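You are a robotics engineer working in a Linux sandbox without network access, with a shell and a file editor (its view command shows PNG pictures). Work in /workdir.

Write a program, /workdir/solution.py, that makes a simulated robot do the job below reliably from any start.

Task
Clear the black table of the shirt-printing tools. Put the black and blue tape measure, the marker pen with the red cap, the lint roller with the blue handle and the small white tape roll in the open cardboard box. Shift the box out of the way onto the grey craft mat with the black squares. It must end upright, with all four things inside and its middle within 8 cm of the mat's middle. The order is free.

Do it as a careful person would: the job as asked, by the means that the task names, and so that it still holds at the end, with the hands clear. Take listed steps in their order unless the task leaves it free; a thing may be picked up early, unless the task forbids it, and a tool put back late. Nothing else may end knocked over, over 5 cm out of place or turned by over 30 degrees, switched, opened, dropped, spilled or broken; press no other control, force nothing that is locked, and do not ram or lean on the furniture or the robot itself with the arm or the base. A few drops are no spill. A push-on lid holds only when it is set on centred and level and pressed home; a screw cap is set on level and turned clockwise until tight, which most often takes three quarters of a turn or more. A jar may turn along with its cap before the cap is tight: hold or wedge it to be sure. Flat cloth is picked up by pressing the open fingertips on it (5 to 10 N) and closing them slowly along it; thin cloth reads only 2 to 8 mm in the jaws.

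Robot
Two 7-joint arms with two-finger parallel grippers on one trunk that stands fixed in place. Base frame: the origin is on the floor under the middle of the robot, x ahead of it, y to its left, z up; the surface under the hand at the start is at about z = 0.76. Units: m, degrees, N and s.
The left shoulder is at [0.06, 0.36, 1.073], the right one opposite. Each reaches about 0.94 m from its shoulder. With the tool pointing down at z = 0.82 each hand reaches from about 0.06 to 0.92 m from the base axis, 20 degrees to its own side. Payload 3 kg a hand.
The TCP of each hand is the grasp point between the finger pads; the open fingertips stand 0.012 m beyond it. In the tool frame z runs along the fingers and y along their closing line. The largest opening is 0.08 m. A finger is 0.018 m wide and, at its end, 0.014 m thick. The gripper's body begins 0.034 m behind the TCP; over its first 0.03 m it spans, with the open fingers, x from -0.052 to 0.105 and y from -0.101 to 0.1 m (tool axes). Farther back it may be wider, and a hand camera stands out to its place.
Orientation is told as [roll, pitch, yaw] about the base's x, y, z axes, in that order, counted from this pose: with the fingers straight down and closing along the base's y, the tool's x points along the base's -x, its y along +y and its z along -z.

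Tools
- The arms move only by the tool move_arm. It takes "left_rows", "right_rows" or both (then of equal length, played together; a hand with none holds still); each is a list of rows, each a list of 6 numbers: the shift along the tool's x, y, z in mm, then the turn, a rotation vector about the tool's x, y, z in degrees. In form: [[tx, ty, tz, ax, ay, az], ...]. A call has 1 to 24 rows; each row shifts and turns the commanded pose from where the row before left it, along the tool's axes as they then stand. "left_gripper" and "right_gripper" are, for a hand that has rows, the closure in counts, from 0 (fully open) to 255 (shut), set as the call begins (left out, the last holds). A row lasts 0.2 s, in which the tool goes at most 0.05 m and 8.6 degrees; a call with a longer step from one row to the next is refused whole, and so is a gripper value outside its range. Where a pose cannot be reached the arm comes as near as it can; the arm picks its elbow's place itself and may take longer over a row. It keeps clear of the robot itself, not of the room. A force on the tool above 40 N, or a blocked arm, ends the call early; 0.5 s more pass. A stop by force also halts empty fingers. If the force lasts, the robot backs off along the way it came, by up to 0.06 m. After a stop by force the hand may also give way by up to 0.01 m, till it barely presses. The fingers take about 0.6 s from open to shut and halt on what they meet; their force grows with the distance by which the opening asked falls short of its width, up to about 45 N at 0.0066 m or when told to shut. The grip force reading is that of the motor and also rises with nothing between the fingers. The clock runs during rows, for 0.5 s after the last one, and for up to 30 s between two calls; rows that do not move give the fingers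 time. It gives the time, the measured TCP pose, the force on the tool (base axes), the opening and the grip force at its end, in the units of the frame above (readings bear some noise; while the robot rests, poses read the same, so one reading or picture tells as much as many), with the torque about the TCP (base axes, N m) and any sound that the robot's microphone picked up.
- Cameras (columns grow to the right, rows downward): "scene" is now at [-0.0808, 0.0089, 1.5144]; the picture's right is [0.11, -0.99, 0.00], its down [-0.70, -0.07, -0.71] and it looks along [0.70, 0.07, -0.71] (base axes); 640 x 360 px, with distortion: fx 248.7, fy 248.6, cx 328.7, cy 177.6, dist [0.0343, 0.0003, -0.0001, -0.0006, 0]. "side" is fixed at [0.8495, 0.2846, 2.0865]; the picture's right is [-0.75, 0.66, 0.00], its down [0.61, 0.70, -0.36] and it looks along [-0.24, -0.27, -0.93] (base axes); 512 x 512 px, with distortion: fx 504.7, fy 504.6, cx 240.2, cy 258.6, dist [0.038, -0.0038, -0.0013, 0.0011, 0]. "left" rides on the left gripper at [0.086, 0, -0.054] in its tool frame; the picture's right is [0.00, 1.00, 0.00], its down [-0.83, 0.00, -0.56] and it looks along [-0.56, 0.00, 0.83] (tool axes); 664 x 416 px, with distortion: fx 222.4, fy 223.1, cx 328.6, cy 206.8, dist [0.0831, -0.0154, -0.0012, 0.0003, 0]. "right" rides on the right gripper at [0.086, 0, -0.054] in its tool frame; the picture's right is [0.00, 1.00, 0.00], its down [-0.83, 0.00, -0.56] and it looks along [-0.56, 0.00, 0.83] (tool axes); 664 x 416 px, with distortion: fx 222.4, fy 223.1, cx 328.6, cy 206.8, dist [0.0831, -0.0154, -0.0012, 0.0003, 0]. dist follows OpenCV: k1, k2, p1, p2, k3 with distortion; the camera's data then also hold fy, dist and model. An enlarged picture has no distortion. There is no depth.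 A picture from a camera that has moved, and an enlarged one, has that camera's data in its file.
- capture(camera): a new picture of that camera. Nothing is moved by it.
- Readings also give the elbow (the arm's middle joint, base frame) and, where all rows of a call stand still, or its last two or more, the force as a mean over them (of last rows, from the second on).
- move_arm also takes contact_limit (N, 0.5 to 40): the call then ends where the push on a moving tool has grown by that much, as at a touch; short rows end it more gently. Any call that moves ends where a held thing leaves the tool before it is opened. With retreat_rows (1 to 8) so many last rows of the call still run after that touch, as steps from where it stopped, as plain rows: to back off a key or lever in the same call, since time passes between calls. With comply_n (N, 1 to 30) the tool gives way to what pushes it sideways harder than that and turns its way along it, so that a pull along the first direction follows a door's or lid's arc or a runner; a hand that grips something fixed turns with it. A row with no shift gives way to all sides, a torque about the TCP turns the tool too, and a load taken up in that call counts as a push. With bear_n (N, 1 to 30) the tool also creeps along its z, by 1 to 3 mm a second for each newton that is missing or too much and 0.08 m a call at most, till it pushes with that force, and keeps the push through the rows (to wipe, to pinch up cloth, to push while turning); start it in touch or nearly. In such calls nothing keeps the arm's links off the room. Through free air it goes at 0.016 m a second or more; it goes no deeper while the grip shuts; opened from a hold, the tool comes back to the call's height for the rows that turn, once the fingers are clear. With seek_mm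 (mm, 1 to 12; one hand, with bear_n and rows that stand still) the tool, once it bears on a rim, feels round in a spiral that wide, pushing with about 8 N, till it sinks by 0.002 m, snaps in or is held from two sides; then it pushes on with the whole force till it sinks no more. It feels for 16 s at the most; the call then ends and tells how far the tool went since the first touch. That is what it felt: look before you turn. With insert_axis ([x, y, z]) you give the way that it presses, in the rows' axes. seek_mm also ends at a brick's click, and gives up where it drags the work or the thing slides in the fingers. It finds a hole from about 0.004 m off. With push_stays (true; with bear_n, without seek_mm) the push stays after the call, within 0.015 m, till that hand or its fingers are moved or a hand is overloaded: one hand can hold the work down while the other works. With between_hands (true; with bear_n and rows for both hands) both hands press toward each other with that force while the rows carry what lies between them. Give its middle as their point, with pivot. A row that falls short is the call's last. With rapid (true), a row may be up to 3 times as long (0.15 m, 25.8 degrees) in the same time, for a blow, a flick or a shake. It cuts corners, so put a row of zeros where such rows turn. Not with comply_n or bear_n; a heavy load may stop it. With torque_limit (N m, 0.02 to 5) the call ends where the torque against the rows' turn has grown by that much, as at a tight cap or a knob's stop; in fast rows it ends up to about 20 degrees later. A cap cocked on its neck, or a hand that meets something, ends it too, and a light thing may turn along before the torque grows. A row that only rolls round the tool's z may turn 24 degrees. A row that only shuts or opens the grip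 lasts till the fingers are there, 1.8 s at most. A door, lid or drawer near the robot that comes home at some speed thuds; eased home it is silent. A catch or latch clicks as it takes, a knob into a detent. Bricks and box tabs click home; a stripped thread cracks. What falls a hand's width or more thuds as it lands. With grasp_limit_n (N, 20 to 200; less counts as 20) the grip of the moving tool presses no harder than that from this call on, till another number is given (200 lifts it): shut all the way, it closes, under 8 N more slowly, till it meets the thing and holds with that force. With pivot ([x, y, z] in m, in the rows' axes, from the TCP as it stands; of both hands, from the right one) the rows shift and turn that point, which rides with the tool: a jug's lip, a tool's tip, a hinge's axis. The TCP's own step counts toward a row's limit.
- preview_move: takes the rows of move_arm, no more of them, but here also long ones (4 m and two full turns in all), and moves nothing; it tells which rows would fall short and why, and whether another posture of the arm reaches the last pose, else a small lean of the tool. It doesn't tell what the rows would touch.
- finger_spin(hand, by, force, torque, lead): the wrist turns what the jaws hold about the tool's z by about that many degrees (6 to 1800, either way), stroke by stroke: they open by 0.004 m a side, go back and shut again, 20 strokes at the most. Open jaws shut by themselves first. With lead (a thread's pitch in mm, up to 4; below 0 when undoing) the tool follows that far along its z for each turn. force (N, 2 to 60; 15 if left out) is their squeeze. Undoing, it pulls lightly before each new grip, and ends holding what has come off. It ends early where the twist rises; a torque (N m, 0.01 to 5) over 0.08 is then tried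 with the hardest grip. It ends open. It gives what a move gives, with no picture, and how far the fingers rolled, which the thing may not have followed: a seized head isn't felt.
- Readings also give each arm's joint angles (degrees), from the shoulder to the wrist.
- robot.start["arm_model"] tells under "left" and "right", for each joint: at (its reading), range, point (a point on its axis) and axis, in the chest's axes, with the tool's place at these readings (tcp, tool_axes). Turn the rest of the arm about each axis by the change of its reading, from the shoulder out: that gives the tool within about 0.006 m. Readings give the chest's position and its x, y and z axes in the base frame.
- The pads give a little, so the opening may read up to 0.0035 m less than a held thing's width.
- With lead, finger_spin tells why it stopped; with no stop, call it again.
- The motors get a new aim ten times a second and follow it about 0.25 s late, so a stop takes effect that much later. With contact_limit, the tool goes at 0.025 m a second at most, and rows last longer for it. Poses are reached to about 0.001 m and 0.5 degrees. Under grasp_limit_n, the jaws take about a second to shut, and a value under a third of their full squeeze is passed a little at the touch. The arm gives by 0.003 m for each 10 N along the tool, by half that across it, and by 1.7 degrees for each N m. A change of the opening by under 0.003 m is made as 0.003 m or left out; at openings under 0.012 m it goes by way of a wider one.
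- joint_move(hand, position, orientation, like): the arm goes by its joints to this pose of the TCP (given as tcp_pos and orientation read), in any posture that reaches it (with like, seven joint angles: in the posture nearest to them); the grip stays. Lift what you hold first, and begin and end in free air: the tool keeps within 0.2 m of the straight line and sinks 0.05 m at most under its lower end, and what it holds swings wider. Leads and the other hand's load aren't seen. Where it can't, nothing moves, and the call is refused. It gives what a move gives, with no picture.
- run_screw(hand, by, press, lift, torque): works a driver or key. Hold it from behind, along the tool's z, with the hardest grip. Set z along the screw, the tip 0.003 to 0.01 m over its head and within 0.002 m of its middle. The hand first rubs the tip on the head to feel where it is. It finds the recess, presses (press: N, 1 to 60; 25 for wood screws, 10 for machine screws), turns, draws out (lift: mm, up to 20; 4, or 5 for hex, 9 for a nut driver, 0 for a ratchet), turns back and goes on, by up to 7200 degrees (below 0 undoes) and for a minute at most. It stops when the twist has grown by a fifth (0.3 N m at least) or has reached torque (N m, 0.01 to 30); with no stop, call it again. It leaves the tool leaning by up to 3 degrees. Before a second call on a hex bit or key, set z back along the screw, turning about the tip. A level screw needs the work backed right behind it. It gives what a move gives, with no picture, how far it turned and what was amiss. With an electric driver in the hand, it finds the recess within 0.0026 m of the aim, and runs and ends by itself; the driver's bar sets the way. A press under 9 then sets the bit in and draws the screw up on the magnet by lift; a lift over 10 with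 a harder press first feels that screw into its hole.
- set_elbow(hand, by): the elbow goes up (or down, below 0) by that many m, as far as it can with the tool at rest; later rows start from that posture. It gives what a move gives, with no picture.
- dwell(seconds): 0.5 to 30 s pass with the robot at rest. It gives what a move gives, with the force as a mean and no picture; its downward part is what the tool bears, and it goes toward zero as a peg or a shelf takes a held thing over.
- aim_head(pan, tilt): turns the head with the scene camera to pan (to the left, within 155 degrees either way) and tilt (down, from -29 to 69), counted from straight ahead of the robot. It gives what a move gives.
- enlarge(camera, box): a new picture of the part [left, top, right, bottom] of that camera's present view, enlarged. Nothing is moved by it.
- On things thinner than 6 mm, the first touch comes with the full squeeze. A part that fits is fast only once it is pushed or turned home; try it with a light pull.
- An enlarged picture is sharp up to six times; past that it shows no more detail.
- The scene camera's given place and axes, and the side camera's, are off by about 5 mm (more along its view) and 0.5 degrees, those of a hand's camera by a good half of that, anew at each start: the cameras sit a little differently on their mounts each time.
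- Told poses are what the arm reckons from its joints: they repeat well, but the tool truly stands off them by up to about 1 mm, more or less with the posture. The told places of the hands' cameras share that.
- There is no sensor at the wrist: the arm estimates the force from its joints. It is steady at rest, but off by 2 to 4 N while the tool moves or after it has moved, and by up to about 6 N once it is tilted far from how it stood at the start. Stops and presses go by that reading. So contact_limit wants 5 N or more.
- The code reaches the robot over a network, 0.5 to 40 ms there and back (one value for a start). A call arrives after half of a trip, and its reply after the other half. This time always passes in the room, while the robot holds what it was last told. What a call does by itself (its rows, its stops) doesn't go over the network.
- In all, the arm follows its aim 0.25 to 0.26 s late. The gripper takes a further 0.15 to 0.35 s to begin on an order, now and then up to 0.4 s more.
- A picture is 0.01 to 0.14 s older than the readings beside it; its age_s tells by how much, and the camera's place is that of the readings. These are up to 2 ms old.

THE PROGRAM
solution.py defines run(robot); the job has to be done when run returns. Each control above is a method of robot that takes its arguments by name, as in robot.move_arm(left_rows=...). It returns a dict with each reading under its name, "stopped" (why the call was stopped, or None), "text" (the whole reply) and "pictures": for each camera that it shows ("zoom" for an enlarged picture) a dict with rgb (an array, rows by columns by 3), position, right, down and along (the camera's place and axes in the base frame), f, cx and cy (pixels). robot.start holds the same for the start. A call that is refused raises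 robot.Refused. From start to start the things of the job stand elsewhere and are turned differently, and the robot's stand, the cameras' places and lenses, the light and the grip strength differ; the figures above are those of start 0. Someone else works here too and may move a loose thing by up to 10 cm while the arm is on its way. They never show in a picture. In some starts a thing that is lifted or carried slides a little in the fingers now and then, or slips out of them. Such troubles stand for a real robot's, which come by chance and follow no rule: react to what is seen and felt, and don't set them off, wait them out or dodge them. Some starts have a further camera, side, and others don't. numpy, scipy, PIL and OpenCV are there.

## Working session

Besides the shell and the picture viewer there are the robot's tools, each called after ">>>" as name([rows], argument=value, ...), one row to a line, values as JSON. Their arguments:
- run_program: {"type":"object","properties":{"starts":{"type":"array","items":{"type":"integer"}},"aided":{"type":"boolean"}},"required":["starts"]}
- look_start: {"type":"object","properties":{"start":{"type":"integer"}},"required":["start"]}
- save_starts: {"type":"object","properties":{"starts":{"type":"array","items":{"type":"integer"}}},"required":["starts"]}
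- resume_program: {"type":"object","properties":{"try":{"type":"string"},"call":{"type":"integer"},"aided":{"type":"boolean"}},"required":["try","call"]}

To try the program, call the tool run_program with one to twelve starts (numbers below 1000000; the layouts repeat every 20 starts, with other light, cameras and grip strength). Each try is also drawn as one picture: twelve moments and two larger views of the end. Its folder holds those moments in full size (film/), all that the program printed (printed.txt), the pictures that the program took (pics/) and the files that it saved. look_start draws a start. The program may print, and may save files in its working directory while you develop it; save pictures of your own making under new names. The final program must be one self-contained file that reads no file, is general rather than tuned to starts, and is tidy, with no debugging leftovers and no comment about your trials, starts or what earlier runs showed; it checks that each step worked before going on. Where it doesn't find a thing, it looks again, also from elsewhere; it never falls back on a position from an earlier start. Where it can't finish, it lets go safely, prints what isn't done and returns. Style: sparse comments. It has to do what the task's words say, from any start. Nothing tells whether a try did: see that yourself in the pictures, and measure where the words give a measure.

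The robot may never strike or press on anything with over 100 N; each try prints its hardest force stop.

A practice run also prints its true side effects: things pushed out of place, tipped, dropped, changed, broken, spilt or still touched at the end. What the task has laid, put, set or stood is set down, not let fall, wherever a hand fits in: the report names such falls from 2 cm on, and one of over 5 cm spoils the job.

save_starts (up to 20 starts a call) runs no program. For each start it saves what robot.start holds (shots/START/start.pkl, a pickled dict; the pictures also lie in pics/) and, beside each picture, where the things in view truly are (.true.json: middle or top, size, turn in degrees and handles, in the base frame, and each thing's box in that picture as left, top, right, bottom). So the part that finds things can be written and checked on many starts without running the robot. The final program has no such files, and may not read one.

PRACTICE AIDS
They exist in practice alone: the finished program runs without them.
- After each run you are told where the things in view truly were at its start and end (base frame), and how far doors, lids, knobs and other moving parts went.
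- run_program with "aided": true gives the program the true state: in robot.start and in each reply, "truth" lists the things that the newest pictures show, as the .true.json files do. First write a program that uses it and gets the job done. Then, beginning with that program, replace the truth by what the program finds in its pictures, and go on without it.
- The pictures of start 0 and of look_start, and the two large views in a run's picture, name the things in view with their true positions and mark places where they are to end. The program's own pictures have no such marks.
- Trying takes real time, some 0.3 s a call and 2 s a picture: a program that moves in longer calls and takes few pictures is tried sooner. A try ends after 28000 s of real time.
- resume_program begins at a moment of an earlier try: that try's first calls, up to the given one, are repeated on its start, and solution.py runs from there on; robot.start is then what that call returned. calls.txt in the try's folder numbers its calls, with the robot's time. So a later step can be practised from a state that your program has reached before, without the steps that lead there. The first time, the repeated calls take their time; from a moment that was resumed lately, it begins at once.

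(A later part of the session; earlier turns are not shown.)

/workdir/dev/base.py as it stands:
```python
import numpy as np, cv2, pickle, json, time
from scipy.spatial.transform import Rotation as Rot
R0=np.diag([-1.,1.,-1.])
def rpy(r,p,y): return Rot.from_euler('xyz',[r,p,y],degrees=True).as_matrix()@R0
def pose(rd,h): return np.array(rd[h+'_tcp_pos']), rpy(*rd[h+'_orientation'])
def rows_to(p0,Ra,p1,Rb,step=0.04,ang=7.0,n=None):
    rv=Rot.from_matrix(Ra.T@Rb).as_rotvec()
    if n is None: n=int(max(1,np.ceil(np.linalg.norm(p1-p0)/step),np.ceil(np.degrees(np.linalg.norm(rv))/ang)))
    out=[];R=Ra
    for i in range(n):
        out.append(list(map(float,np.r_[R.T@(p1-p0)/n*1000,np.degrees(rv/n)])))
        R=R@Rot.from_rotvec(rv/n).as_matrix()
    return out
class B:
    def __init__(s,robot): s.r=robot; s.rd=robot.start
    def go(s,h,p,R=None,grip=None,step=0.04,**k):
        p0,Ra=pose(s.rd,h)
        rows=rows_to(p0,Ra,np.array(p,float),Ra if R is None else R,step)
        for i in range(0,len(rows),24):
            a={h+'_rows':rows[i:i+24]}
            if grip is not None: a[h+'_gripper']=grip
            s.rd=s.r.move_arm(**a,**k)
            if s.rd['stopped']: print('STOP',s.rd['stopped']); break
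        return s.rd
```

View /workdir/runs/002_start2/film.png

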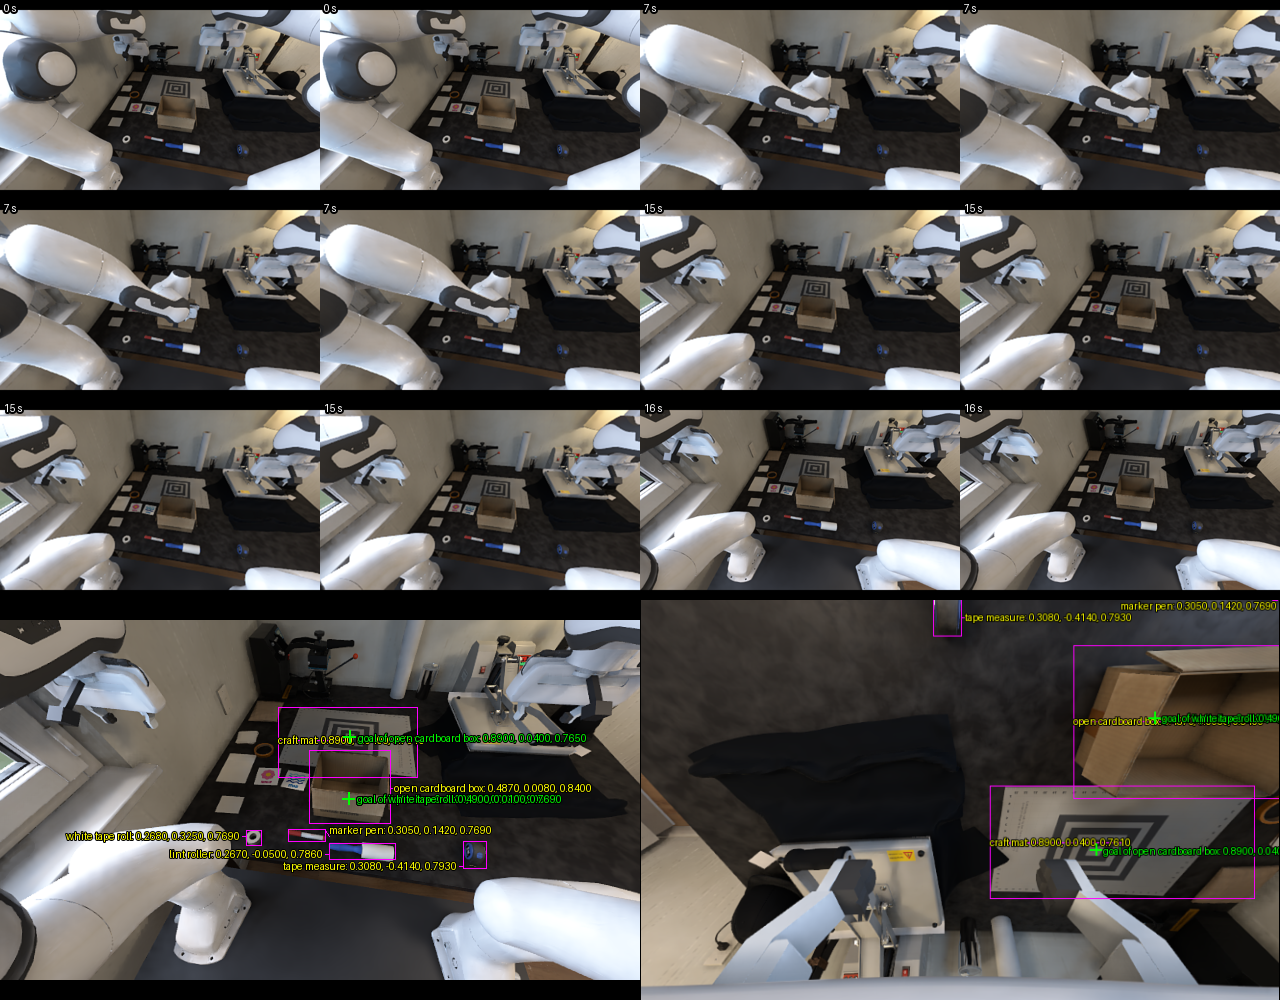

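```bash
cd /workdir; cat > dev/mont.py <<'E'
import sys,cv2,numpy as np
out=sys.argv[1]; cols=int(sys.argv[2]); fs=sys.argv[3:]
import os
W=int(os.environ.get('W',664));H=int(W*416/664)
ims=[]
for f in fs:
    im=cv2.imread(f); k=min(W/im.shape[1],H/im.shape[0]); im=cv2.resize(im,None,fx=k,fy=k,interpolation=cv2.INTER_AREA if k<1 else cv2.INTER_CUBIC)
    c=np.zeros((H,W,3),np.uint8); c[:im.shape[0],:im.shape[1]]=im[:H,:W]
    cv2.putText(c,'/'.join(f.split('/')[-3:]).replace('pics/','').replace('.png',''),(3,14),0,0.45,(0,255,0),1); ims.append(c)
while len(ims)%cols: ims.append(np.zeros((H,W,3),np.uint8))
cv2.imwrite(out,np.vstack([np.hstack(ims[i:i+cols]) for i in range(0,len(ims),cols)]))
E
cd runs/002_start2/pics; python3 /workdir/dev/mont.py /tmp/a.png 2 003_left.png 007_left.png 009_left.png 011_left.png 015_zoom.png 016_zoom.png
```

```text
(no output)
```

View /tmp/a.png

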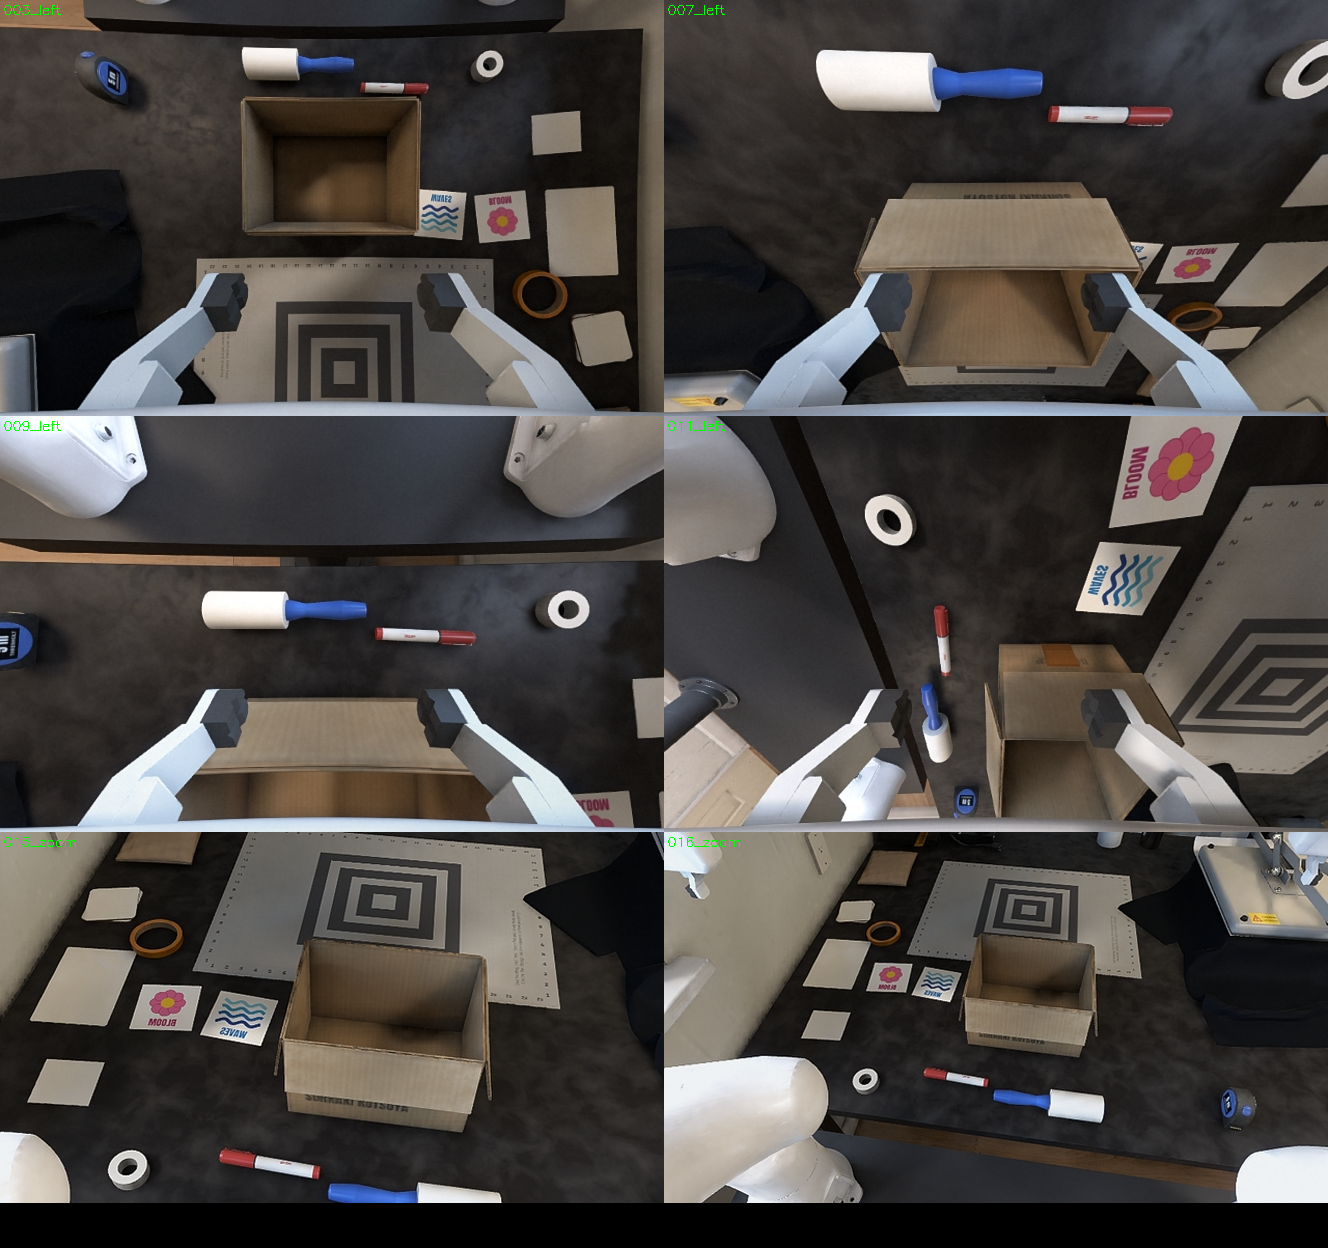

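```bash
cd /workdir; cat dev/base.py > solution.py; cat >> solution.py <<'E'
def tr(r,n='open cardboard box'):
    for t in r['truth']:
        if t['name']==n: return t
def run(robot):
    b=B(robot)
    b.go('right',[0.5,-0.25,1.17],rpy(0,-56,90))
    for yaw in (0,-45,-90,-135,-180):
        b.go('left',[0.5,0.02,1.03],rpy(0,0,yaw))
        robot.enlarge(camera='right',box=[180,100,480,300])
    b.go('right',[0.4,-0.45,1.17],rpy(0,0,0))
    b.go('left',[0.5,0.02,1.03],rpy(0,0,-90))
    b.go('left',[0.5,0.02,1.03],rpy(0,0,0))
    def box():
        r=robot.capture(camera='side'); t=tr(r); return np.array(t['centre']),t['yaw'],t['tilt']
    for yaw,off in ((0,0.02),(-30,0.01),(-45,0.0)):
        c,y,_=box()
        c=c+[0.003+off,0.002,0]
        R=rpy(0,0,yaw+y+90)
        b.go('left',[c[0],c[1],0.96],R)
        r=b.go('left',[c[0],c[1],0.79],R,contact_limit=8)
        print('yaw',yaw,r['left_tcp_pos'],r['left_wrist_force'],box())
        if not r['stopped']:
            for d in ([0.05,0,0],[-0.05,0,0],[0,0,0],[0,0.05,0],[0,-0.05,0],[0,0,0]):
                r=b.go('left',np.array([c[0],c[1],0.79])+d,R,step=0.01)
                print('  ',d,r['left_tcp_pos'],r['left_wrist_force'],box())
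        p=pose(b.rd,'left')[0]
        b.go('left',[p[0],p[1],0.98],R)
E
```

```text
(no output)
```

>>> run_program(starts=[2], aided=true)

```text
start 2: the program ran to its end; ended at 74 s after 53 calls; force stops 0; side effects: none; picture: runs/003_start2/film.png
truly, at the start (base frame, m): tape measure middle [0.308, -0.414, 0.793], turned 176.0 degrees; open cardboard box middle [0.487, 0.008, 0.84], turned -90.0 degrees; marker pen middle [0.305, 0.142, 0.769], turned 87.0 degrees; lint roller middle [0.267, -0.05, 0.786], turned -90.0 degrees; white tape roll middle [0.268, 0.325, 0.769], turned 62.0 degrees; craft mat middle [0.89, 0.04, 0.761], turned -90.0 degrees; flower transfer middle [0.57, 0.37, 0.76], its own corners [[0.515, 0.414, 0.76], [0.526, 0.315, 0.76], [0.625, 0.325, 0.76], [0.615, 0.425, 0.76]], 100% lying open; wave transfer middle [0.565, 0.245, 0.76], its own corners [[0.52, 0.299, 0.76], [0.511, 0.199, 0.76], [0.61, 0.191, 0.76], [0.619, 0.29, 0.76]], 100% lying open
truly, at the end (base frame, m): tape measure middle [0.308, -0.414, 0.793], turned 176.0 degrees; open cardboard box middle [0.533, -0.033, 0.84], turned -78.0 degrees; marker pen middle [0.305, 0.142, 0.769], turned 87.0 degrees; lint roller middle [0.267, -0.05, 0.786], turned -90.0 degrees; white tape roll middle [0.268, 0.325, 0.769], turned 62.0 degrees; craft mat middle [0.892, 0.04, 0.761], turned -90.0 degrees; sticky roll middle [0.267, -0.104, 0.786], turned to 0.0 degrees (shut 0.0, open 360.0); wave transfer middle [0.565, 0.245, 0.76], its own corners [[0.52, 0.299, 0.76], [0.511, 0.199, 0.76], [0.61, 0.191, 0.76], [0.619, 0.29, 0.76]], 100% lying open
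truly, parts that move: sticky roll turns from 0 (shut) to 360 (open) degrees: 0 at the start, 0 to 0 on the way, 0 at the end
STOP stopped in row 4 (left hand): the force on the tool changed by as much as was asked; the commanded pose now lies on the row's line, as far along as the tool got
yaw 0 [0.5094, 0.0089, 0.845] [-0.9, 0.9, 1.6] (array([ 0.539, -0.013,  0.84 ]), -90.0, 0)
yaw -30 [0.5521, -0.0098, 0.7897] [-1.1, 2.2, 1.4] (array([ 0.539, -0.012,  0.84 ]), -90.0, 0)
   [0.05, 0, 0] [0.6023, -0.0099, 0.7904] [-2.6, 1.4, 2.2] (array([ 0.573, -0.013,  0.852]), -90.0, 8)
   [-0.05, 0, 0] [0.5025, -0.0094, 0.7902] [-1.4, 3.8, 1.7] (array([0.5  , 0.001, 0.84 ]), -78.0, 0)
   [0, 0, 0] [0.5514, -0.0094, 0.7896] [-2.6, 2.3, -0.2] (array([0.529, 0.012, 0.84 ]), -84.0, 0)
   [0, 0.05, 0] [0.5527, 0.0394, 0.7911] [0.2, -2.0, 0.9] (array([0.534, 0.015, 0.84 ]), -84.0, 0)
   [0, -0.05, 0] [0.552, -0.06, 0.7898] [-0.4, 4.1, 1.3] (array([ 0.531, -0.032,  0.84 ]), -81.0, 0)
   [0, 0, 0] [0.5511, -0.0098, 0.7891] [-0.7, 1.7, 0.5] (array([ 0.537, -0.028,  0.84 ]), -81.0, 0)
yaw -45 [0.5402, -0.0261, 0.7893] [-0.8, 3.9, 1.9] (array([ 0.537, -0.028,  0.84 ]), -81.0, 0)
   [0.05, 0, 0] [0.5897, -0.0253, 0.7902] [-5.6, 3.7, 1.1] (array([ 0.569, -0.013,  0.847]), -90.0, 4)
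   [-0.05, 0, 0] [0.4907, -0.0255, 0.7908] [1.9, 1.8, -1.3] (array([ 0.491, -0.003,  0.84 ]), -80.0, 0)
   [0, 0, 0] [0.5401, -0.0265, 0.7892] [-0.9, 2.2, 0.3] (array([0.523, 0.006, 0.84 ]), -84.0, 0)
   [0, 0.05, 0] [0.5397, 0.0245, 0.7904] [-2.0, -1.3, 1.4] (array([0.527, 0.008, 0.84 ]), -84.0, 0)
   [0, -0.05, 0] [0.5398, -0.0766, 0.7894] [1.0, 2.6, -0.1] (array([ 0.524, -0.04 ,  0.84 ]), -79.0, 0)
   [0, 0, 0] [0.5398, -0.0266, 0.7901] [-1.1, 0.7, 0.8] (array([ 0.533, -0.033,  0.84 ]), -78.0, 0)
```

```bash
cd /workdir/runs/003_start2; ls pics | grep zoom.png; python3 /workdir/dev/mont.py /tmp/a.png 2 pics/*zoom.png; cat calls.txt | head -30
```

```text
004_zoom.png
006_zoom.png
008_zoom.png
011_zoom.png
013_zoom.png
1 3.6 s move_arm
2 5.9 s move_arm
3 5.9 s enlarge
4 7.8 s move_arm
5 7.8 s enlarge
6 9.7 s move_arm
7 9.7 s enlarge
8 11.6 s move_arm
9 11.6 s enlarge
10 13.5 s move_arm
11 13.5 s enlarge
12 17.0 s move_arm
13 20.1 s move_arm
14 23.2 s move_arm
15 23.2 s capture
16 24.2 s move_arm
17 29.6 s move_arm
18 29.6 s capture
19 31.0 s move_arm
20 31.0 s capture
21 32.5 s move_arm
22 39.8 s move_arm
23 39.8 s capture
24 41.3 s move_arm
25 41.3 s capture
26 44.0 s move_arm
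27 44.0 s capture
28 45.5 s move_arm
29 45.5 s capture
30 47.0 s move_arm
```

View /tmp/a.png

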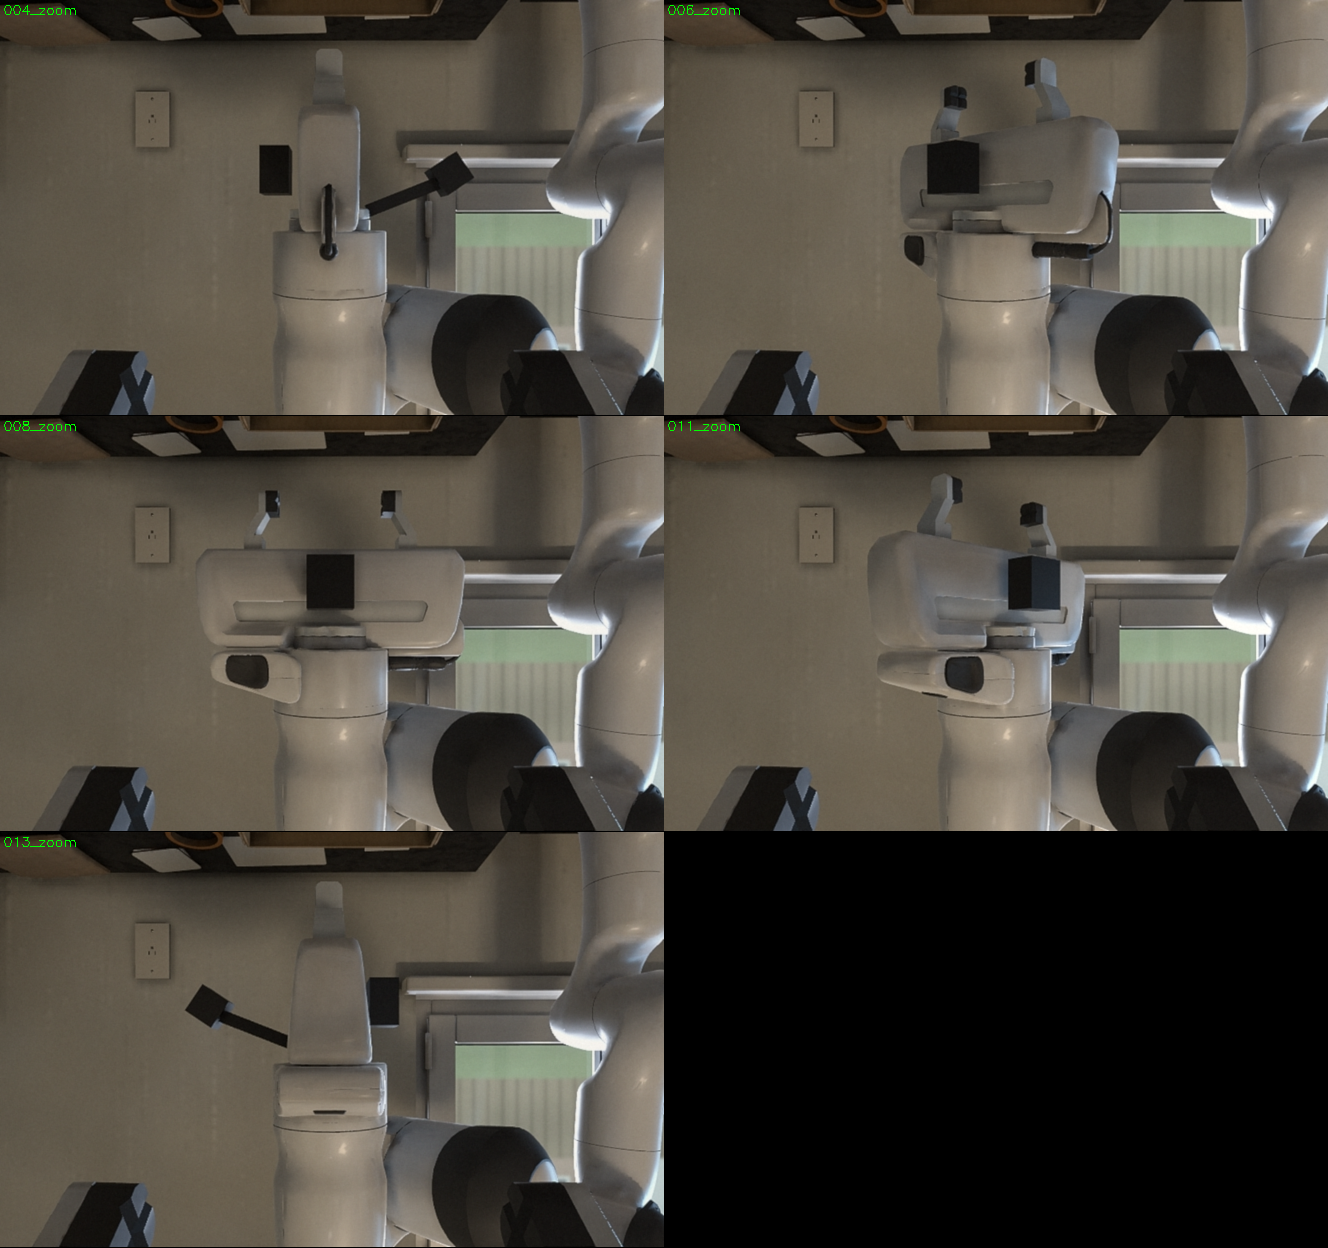

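```bash
cd /workdir
cat dev/base.py > solution.py; cat >> solution.py <<'E'
def tr(r,n='open cardboard box'):
    for t in r['truth']:
        if t['name']==n: return t
def run(robot):
    b=B(robot)
    def box(n='open cardboard box'):
        r=robot.capture(camera='side'); t=tr(r,n); m=tr(r,'craft mat'); return np.array(t['centre']),t['yaw'],t['tilt'],t['foot_top_z'],m['centre']
    def st(tag):
        r=b.rd; print(tag,r['left_tcp_pos'],r['left_orientation'],r['left_wrist_force'],r['left_moment'],r['left_grip_width'],r['left_grip_force'],r['left_joint angles'],box())
    b.go('right',[0.4,-0.45,1.17],rpy(0,0,0))
    c,y,*_,m=box()
    R=rpy(0,0,-90)
    b.go('left',[c[0]-0.095,c[1],1.0],R); st('above')
    robot.capture(camera='left')
    c,y,*_=box()
    R=rpy(0,0,y)
    g=np.array([c[0]-0.092,c[1],0.915])
    b.go('left',g+[0,0,0.06],R)
    b.go('left',g,R,contact_limit=10); st('down')
    b.rd=robot.move_arm(left_rows=[[0]*6]*2,left_gripper=255); st('shut')
    robot.capture(camera='left')
    b.go('left',g+[0,0,0.04],R,step=0.01); st('lift')
    b.rd=robot.dwell(seconds=3); st('dwell')
    robot.capture(camera='left')
    g2=np.array([m[0]-0.26-0.095,m[1]-0.1,0.955])
    b.go('left',g2,rpy(0,0,-90),step=0.02); st('carried')
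    b.go('left',g2-[0,0,0.07],contact_limit=6); st('set')
    b.rd=robot.move_arm(left_rows=[[0]*6]*2,left_gripper=0); st('open')
    b.go('left',g2+[0,0,0.06]); st('up')
    c,*_=box()
    b.go('left',[c[0]+0.04,c[1],1.05],rpy(0,34,0))
    robot.capture(camera='left')
    robot.enlarge(camera='left',box=[120,70,540,335])
    r=robot.aim_head(pan=8,tilt=52)
    T={t['name']:t for t in robot.start['truth']}
    b.go('left',[0.4,0.3,1.05],rpy(0,0,0))
    for n in ('marker pen','lint roller'):
        t=T[n]; p=np.array(t['centre'])
        b.go('left',[p[0]+0.04,p[1],0.9],rpy(0,34,0)); robot.enlarge(camera='left',box=[166,104,498,312])
    b.go('left',[0.4,0.45,1.1],rpy(0,0,0))
    t=T['tape measure']; p=np.array(t['centre'])
    for dy,dz in ((0,0.95),(0,0.88),(45,0.88),(90,0.88),(135,0.88),(180,0.88)):
        b.go('right',[p[0],p[1],dz],rpy(0,0,t['yaw']+dy)); robot.enlarge(camera='right',box=[166,104,498,312])
E
```

```text
(no output)
```

>>> run_program(starts=[1], aided=true)

```text
start 1: the program ran to its end; ended at 51 s after 48 calls; force stops 0; side effects: none; picture: runs/004_start1/film.png
truly, at the start (base frame, m): tape measure middle [0.375, -0.245, 0.793], turned 14.0 degrees; open cardboard box middle [0.546, 0.159, 0.85], turned -88.0 degrees; marker pen middle [0.342, 0.496, 0.769], turned 148.0 degrees; lint roller middle [0.318, 0.1, 0.786], turned -90.0 degrees; white tape roll middle [0.445, 0.178, 0.769], turned 31.0 degrees; craft mat middle [0.94, 0.19, 0.761], turned -90.0 degrees
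truly, at the end (base frame, m): tape measure middle [0.375, -0.245, 0.793], turned 14.0 degrees; open cardboard box middle [0.685, 0.088, 0.842], turned -90.0 degrees; marker pen middle [0.342, 0.496, 0.769], turned 148.0 degrees; lint roller middle [0.318, 0.1, 0.786], turned -90.0 degrees; white tape roll middle [0.444, 0.178, 0.769], turned 31.0 degrees; craft mat middle [0.94, 0.19, 0.761], turned -90.0 degrees; sticky roll middle [0.318, 0.046, 0.786], turned to 0.0 degrees (shut 0.0, open 360.0); blank fabric patch middle [0.45, 0.62, 0.761], its own corners [[0.407, 0.662, 0.761], [0.413, 0.572, 0.761], [0.493, 0.578, 0.761], [0.487, 0.668, 0.761]], 100% lying open; wave transfer middle [0.615, 0.395, 0.76], its own corners [[0.57, 0.449, 0.76], [0.561, 0.349, 0.76], [0.661, 0.341, 0.76], [0.669, 0.44, 0.76]], 100% lying open; flower transfer middle [0.62, 0.52, 0.76], its own corners [[0.565, 0.564, 0.76], [0.576, 0.465, 0.76], [0.675, 0.475, 0.76], [0.665, 0.575, 0.76]], 100% lying open
truly, parts that move: sticky roll turns from 0 (shut) to 360 (open) degrees: 0 at the start, 0 to 0 on the way, 0 at the end
above [0.4511, 0.1591, 0.9998] [0.1, 0.0, -90.2] [-0.6, -1.6, -1.9] [-0.08, 0.1, 0.09] 0.08 0.1 [24.4, -13.0, 2.7, 144.5, 0.8, 48.4, -63.6] (array([0.546, 0.159, 0.85 ]), -88.0, 6, [0.758, 0.942], [0.94, 0.19, 0.761])
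down [0.4542, 0.1589, 0.9148] [0.1, 0.0, -87.8] [1.1, -0.4, -1.4] [0.03, 0.21, 0.36] 0.08 0.2 [23.9, -2.4, 3.2, 148.0, 0.2, 34.3, -60.9] (array([0.546, 0.159, 0.85 ]), -88.0, 6, [0.758, 0.942], [0.94, 0.19, 0.761])
shut [0.454, 0.1589, 0.9143] [-0.2, 0.0, -87.9] [1.1, -0.1, -1.2] [-0.03, 0.35, 0.28] 0.0144 38.5 [23.9, -2.3, 3.2, 147.9, 0.4, 34.5, -61.2] (array([0.552, 0.161, 0.864]), -88.0, 3, [0.777, 0.952], [0.94, 0.19, 0.761])
lift [0.4541, 0.1585, 0.956] [0.2, 0.1, -87.9] [0.4, 0.2, -2.5] [-0.17, 0.01, 0.11] 0.0144 38.1 [23.8, -7.7, 3.3, 146.5, 0.4, 41.1, -61.1] (array([0.552, 0.16 , 0.906]), -88.0, 4, [0.818, 0.995], [0.94, 0.19, 0.761])
dwell [0.4543, 0.1588, 0.9551] [0.1, 0.1, -87.9] [0.2, 0.9, -1.9] [-0.24, 0.02, 0.14] 0.0144 38.0 [23.8, -7.6, 3.3, 146.5, 0.4, 41.1, -61.1] (array([0.553, 0.16 , 0.906]), -88.0, 4, [0.817, 0.994], [0.94, 0.19, 0.761])
carried [0.5851, 0.0894, 0.9557] [0.2, 0.0, -90.0] [1.2, 0.3, -1.7] [-0.2, 0.29, 0.05] 0.0144 38.0 [23.6, 15.0, 3.8, 116.9, -1.5, 48.0, -61.7] (array([0.683, 0.088, 0.906]), -90.0, 4, [0.818, 0.994], [0.94, 0.19, 0.761])
STOP stopped in row 2 (left hand): the force on the tool changed by as much as was asked; the commanded pose now lies on the row's line, as far along as the tool got
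set [0.5846, 0.0897, 0.8953] [0.2, -0.1, -89.9] [-0.6, 1.4, -0.9] [-0.29, 0.09, 0.12] 0.0144 37.6 [23.4, 20.7, 3.9, 118.7, -2.1, 40.4, -61.3] (array([0.683, 0.088, 0.846]), -90.0, 4, [0.759, 0.933], [0.94, 0.19, 0.761])
open [0.5846, 0.0897, 0.8954] [0.0, -0.1, -90.0] [-0.5, 0.6, -0.8] [-0.2, 0.0, 0.1] 0.0796 0.0 [23.3, 20.8, 4.0, 118.6, -2.0, 40.7, -61.4] (array([0.685, 0.088, 0.842]), -90.0, 1, [0.76, 0.924], [0.94, 0.19, 0.761])
up [0.5848, 0.0898, 1.0152] [0.0, -0.2, -90.0] [1.5, -1.3, -2.4] [-0.04, 0.21, 0.11] 0.0796 0.0 [22.4, 10.3, 5.0, 113.8, -0.9, 55.8, -62.1] (array([0.685, 0.088, 0.842]), -90.0, 1, [0.76, 0.924], [0.94, 0.19, 0.761])
```

```bash
cd /workdir/runs/004_start1; ls pics | grep -E 'zoom.png|left.png' | tr '\n' ' '; Z=($(ls pics/*zoom.png)); L=($(ls pics/*left.png)); W=500 python3 /workdir/dev/mont.py /tmp/a.png 3 ${L[1]} ${L[3]} ${L[4]} ${Z[@]}
```

```text
000_left.png 006_left.png 014_left.png 020_left.png 033_left.png 034_zoom.png 039_zoom.png 041_zoom.png 045_zoom.png 047_zoom.png 049_zoom.png 052_zoom.png 054_zoom.png 057_zoom.png 
```

View /tmp/a.png

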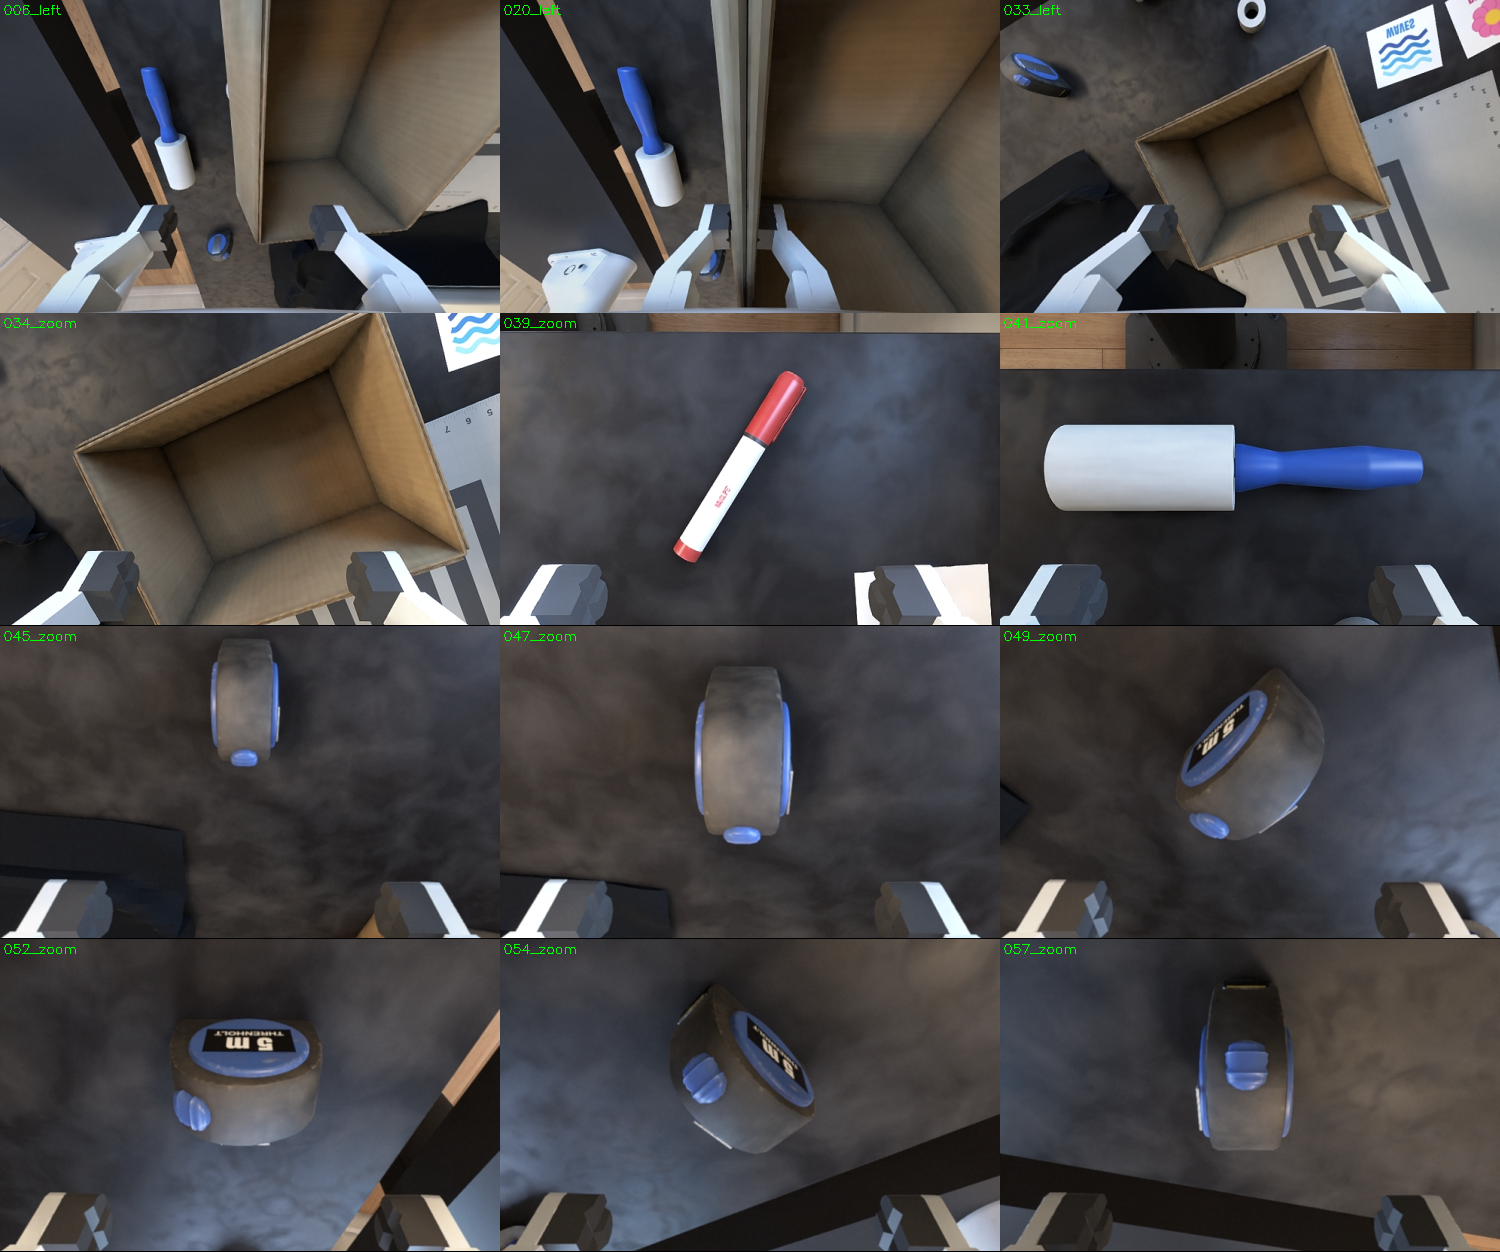

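```bash
cd /workdir; df -h . | tail -1
cat > /tmp/meas.py <<'E'
import cv2,json,numpy as np
def ortho(f,c,yaw,z,w,h,res=0.00025):
    im=cv2.imread(f); J=json.load(open(f.replace('.png','.json')))
    a=np.radians(yaw); ex=np.array([np.cos(a),np.sin(a),0]); ey=np.array([-np.sin(a),np.cos(a),0])
    X,Y=np.meshgrid(np.arange(-w,w,res),np.arange(h,-h,-res))
    P=np.array([c[0],c[1],z])+X[...,None]*ex+Y[...,None]*ey-np.array(J['position'])
    d=P@np.array(J['along']); u=P@np.array(J['right'])/d*J['f']+J['cx']; v=P@np.array(J['down'])/d*J['f']+J['cy']
    o=cv2.remap(im,u.astype('f4'),v.astype('f4'),cv2.INTER_CUBIC)
    for k in range(-20,21):
        x=int((k*0.01+w)/res); cv2.line(o,(x,0),(x,16 if k%5==0 else 8),(0,255,0),1)
        if k%5==0: cv2.putText(o,str(k),(x,28),0,0.4,(0,255,0))
        y=int((h-k*0.01)/res); cv2.line(o,(0,y),(16 if k%5==0 else 8,y),(0,255,0),1)
    return o
D='runs/004_start1/pics/'
a=ortho(D+'039_zoom.png',(0.342,0.496),148,0.769,0.125,0.02)
b=ortho(D+'041_zoom.png',(0.318,0.1),-90,0.786,0.125,0.035)
c=ortho('runs/002_start2/pics/004_zoom.png',(0.49,0.01),-90,0.92,0.15,0.115,0.0003)
cv2.imwrite('/tmp/a.png',np.vstack([a[:,:1000],b[:,:1000],c[:,:1000]]))
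E
python3 /tmp/meas.py
```

```text
/dev/vda        252G  1.5G   80G   2% /
```

View /tmp/a.png

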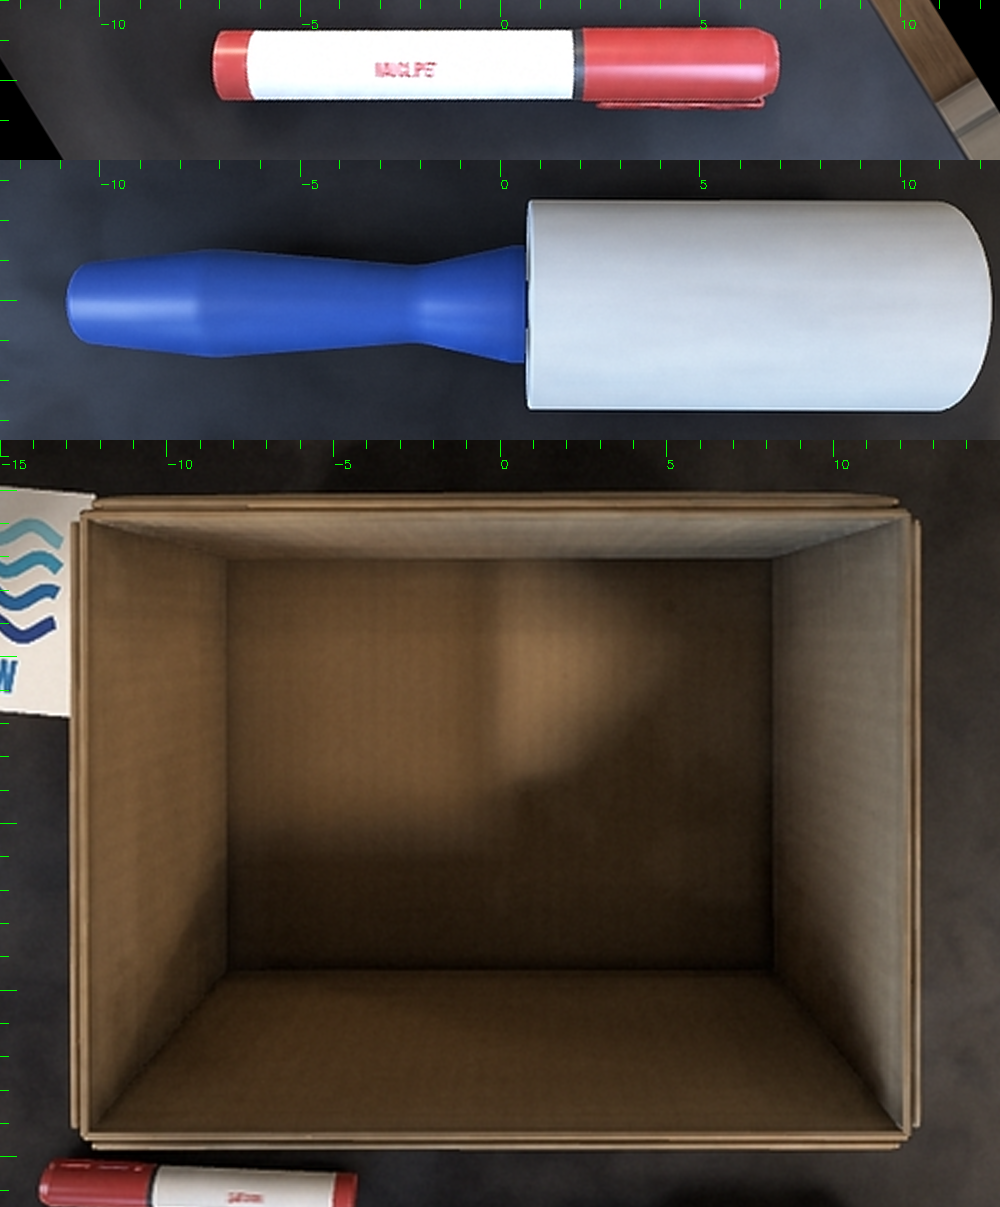

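```bash
cd /workdir
cat dev/base.py > solution.py; cat >> solution.py <<'E'
def run(robot):
    b=B(robot)
    def box(n='open cardboard box'):
        r=robot.capture(camera='scene')
        for t in r['truth']:
            if t['name']==n: return np.array(t['centre']),t['yaw'],t['tilt']
    def bx():
        for t in robot.dwell(seconds=0.5)['truth']:
            if t['name']=='open cardboard box': return np.array(t['centre']),t['yaw'],t['tilt']
    c,y,_=box(); c=c+[0.003,0.002,0]
    b.go('left',[c[0]+0.026,c[1],1.0],rpy(0,0,0))
    b.go('left',[c[0]+0.026,c[1],0.95],rpy(0,0,0))
    c,y,_=bx(); c=c+[0.003,0.002,0]; print(c,y)
    b.go('left',[c[0]+0.026,c[1],0.95],rpy(0,0,0))
    r=b.go('left',[c[0]+0.026,c[1],0.785],contact_limit=8); print(r['left_tcp_pos'],bx())
    for d in ([0.026,0.035],[0.026,-0.035],[0.026,-0.014],[0.0,-0.014],[0.04,-0.014],[0.015,-0.014]):
        r=b.go('left',[c[0]+d[0],c[1]+d[1],0.785],rpy(0,0,0),step=0.005)
        t=bx(); print(d,r['left_tcp_pos'],t,'tcp-box',np.round(np.array(r['left_tcp_pos'])-t[0]-[0.003,0.002,0],4))
    c,y,_=bx(); c=c+[0.003,0.002,0]
    b.go('left',[c[0]+0.016,c[1],0.785],rpy(0,0,-25),step=0.005)
    for a in (-43,-47,-50,-53,-56,-60,-65,-30,0,43,50,56,65):
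        r=b.go('left',[c[0]+(0.02 if abs(a)<35 else 0),c[1],0.785],rpy(0,0,a),step=0.005)
        t=bx(); print(a,r['left_tcp_pos'],t,'rel',a-(t[1]+90))
    r=b.go('left',[c[0],c[1],0.76],step=0.002,contact_limit=6); print('floor',r['left_tcp_pos'],r['left_wrist_force'])
    b.go('left',[c[0],c[1],0.98])
    b.go('left',[0.35,0.35,0.98],rpy(0,0,0))
    b.go('left',[0.39,0.25,0.785],rpy(0,0,0))
    r=b.go('left',[0.39,0.25,0.76],step=0.002,contact_limit=6); print('table',r['left_tcp_pos'],r['left_wrist_force'])
    b.go('left',[0.39,0.25,0.98])
E
```

```text
(no output)
```

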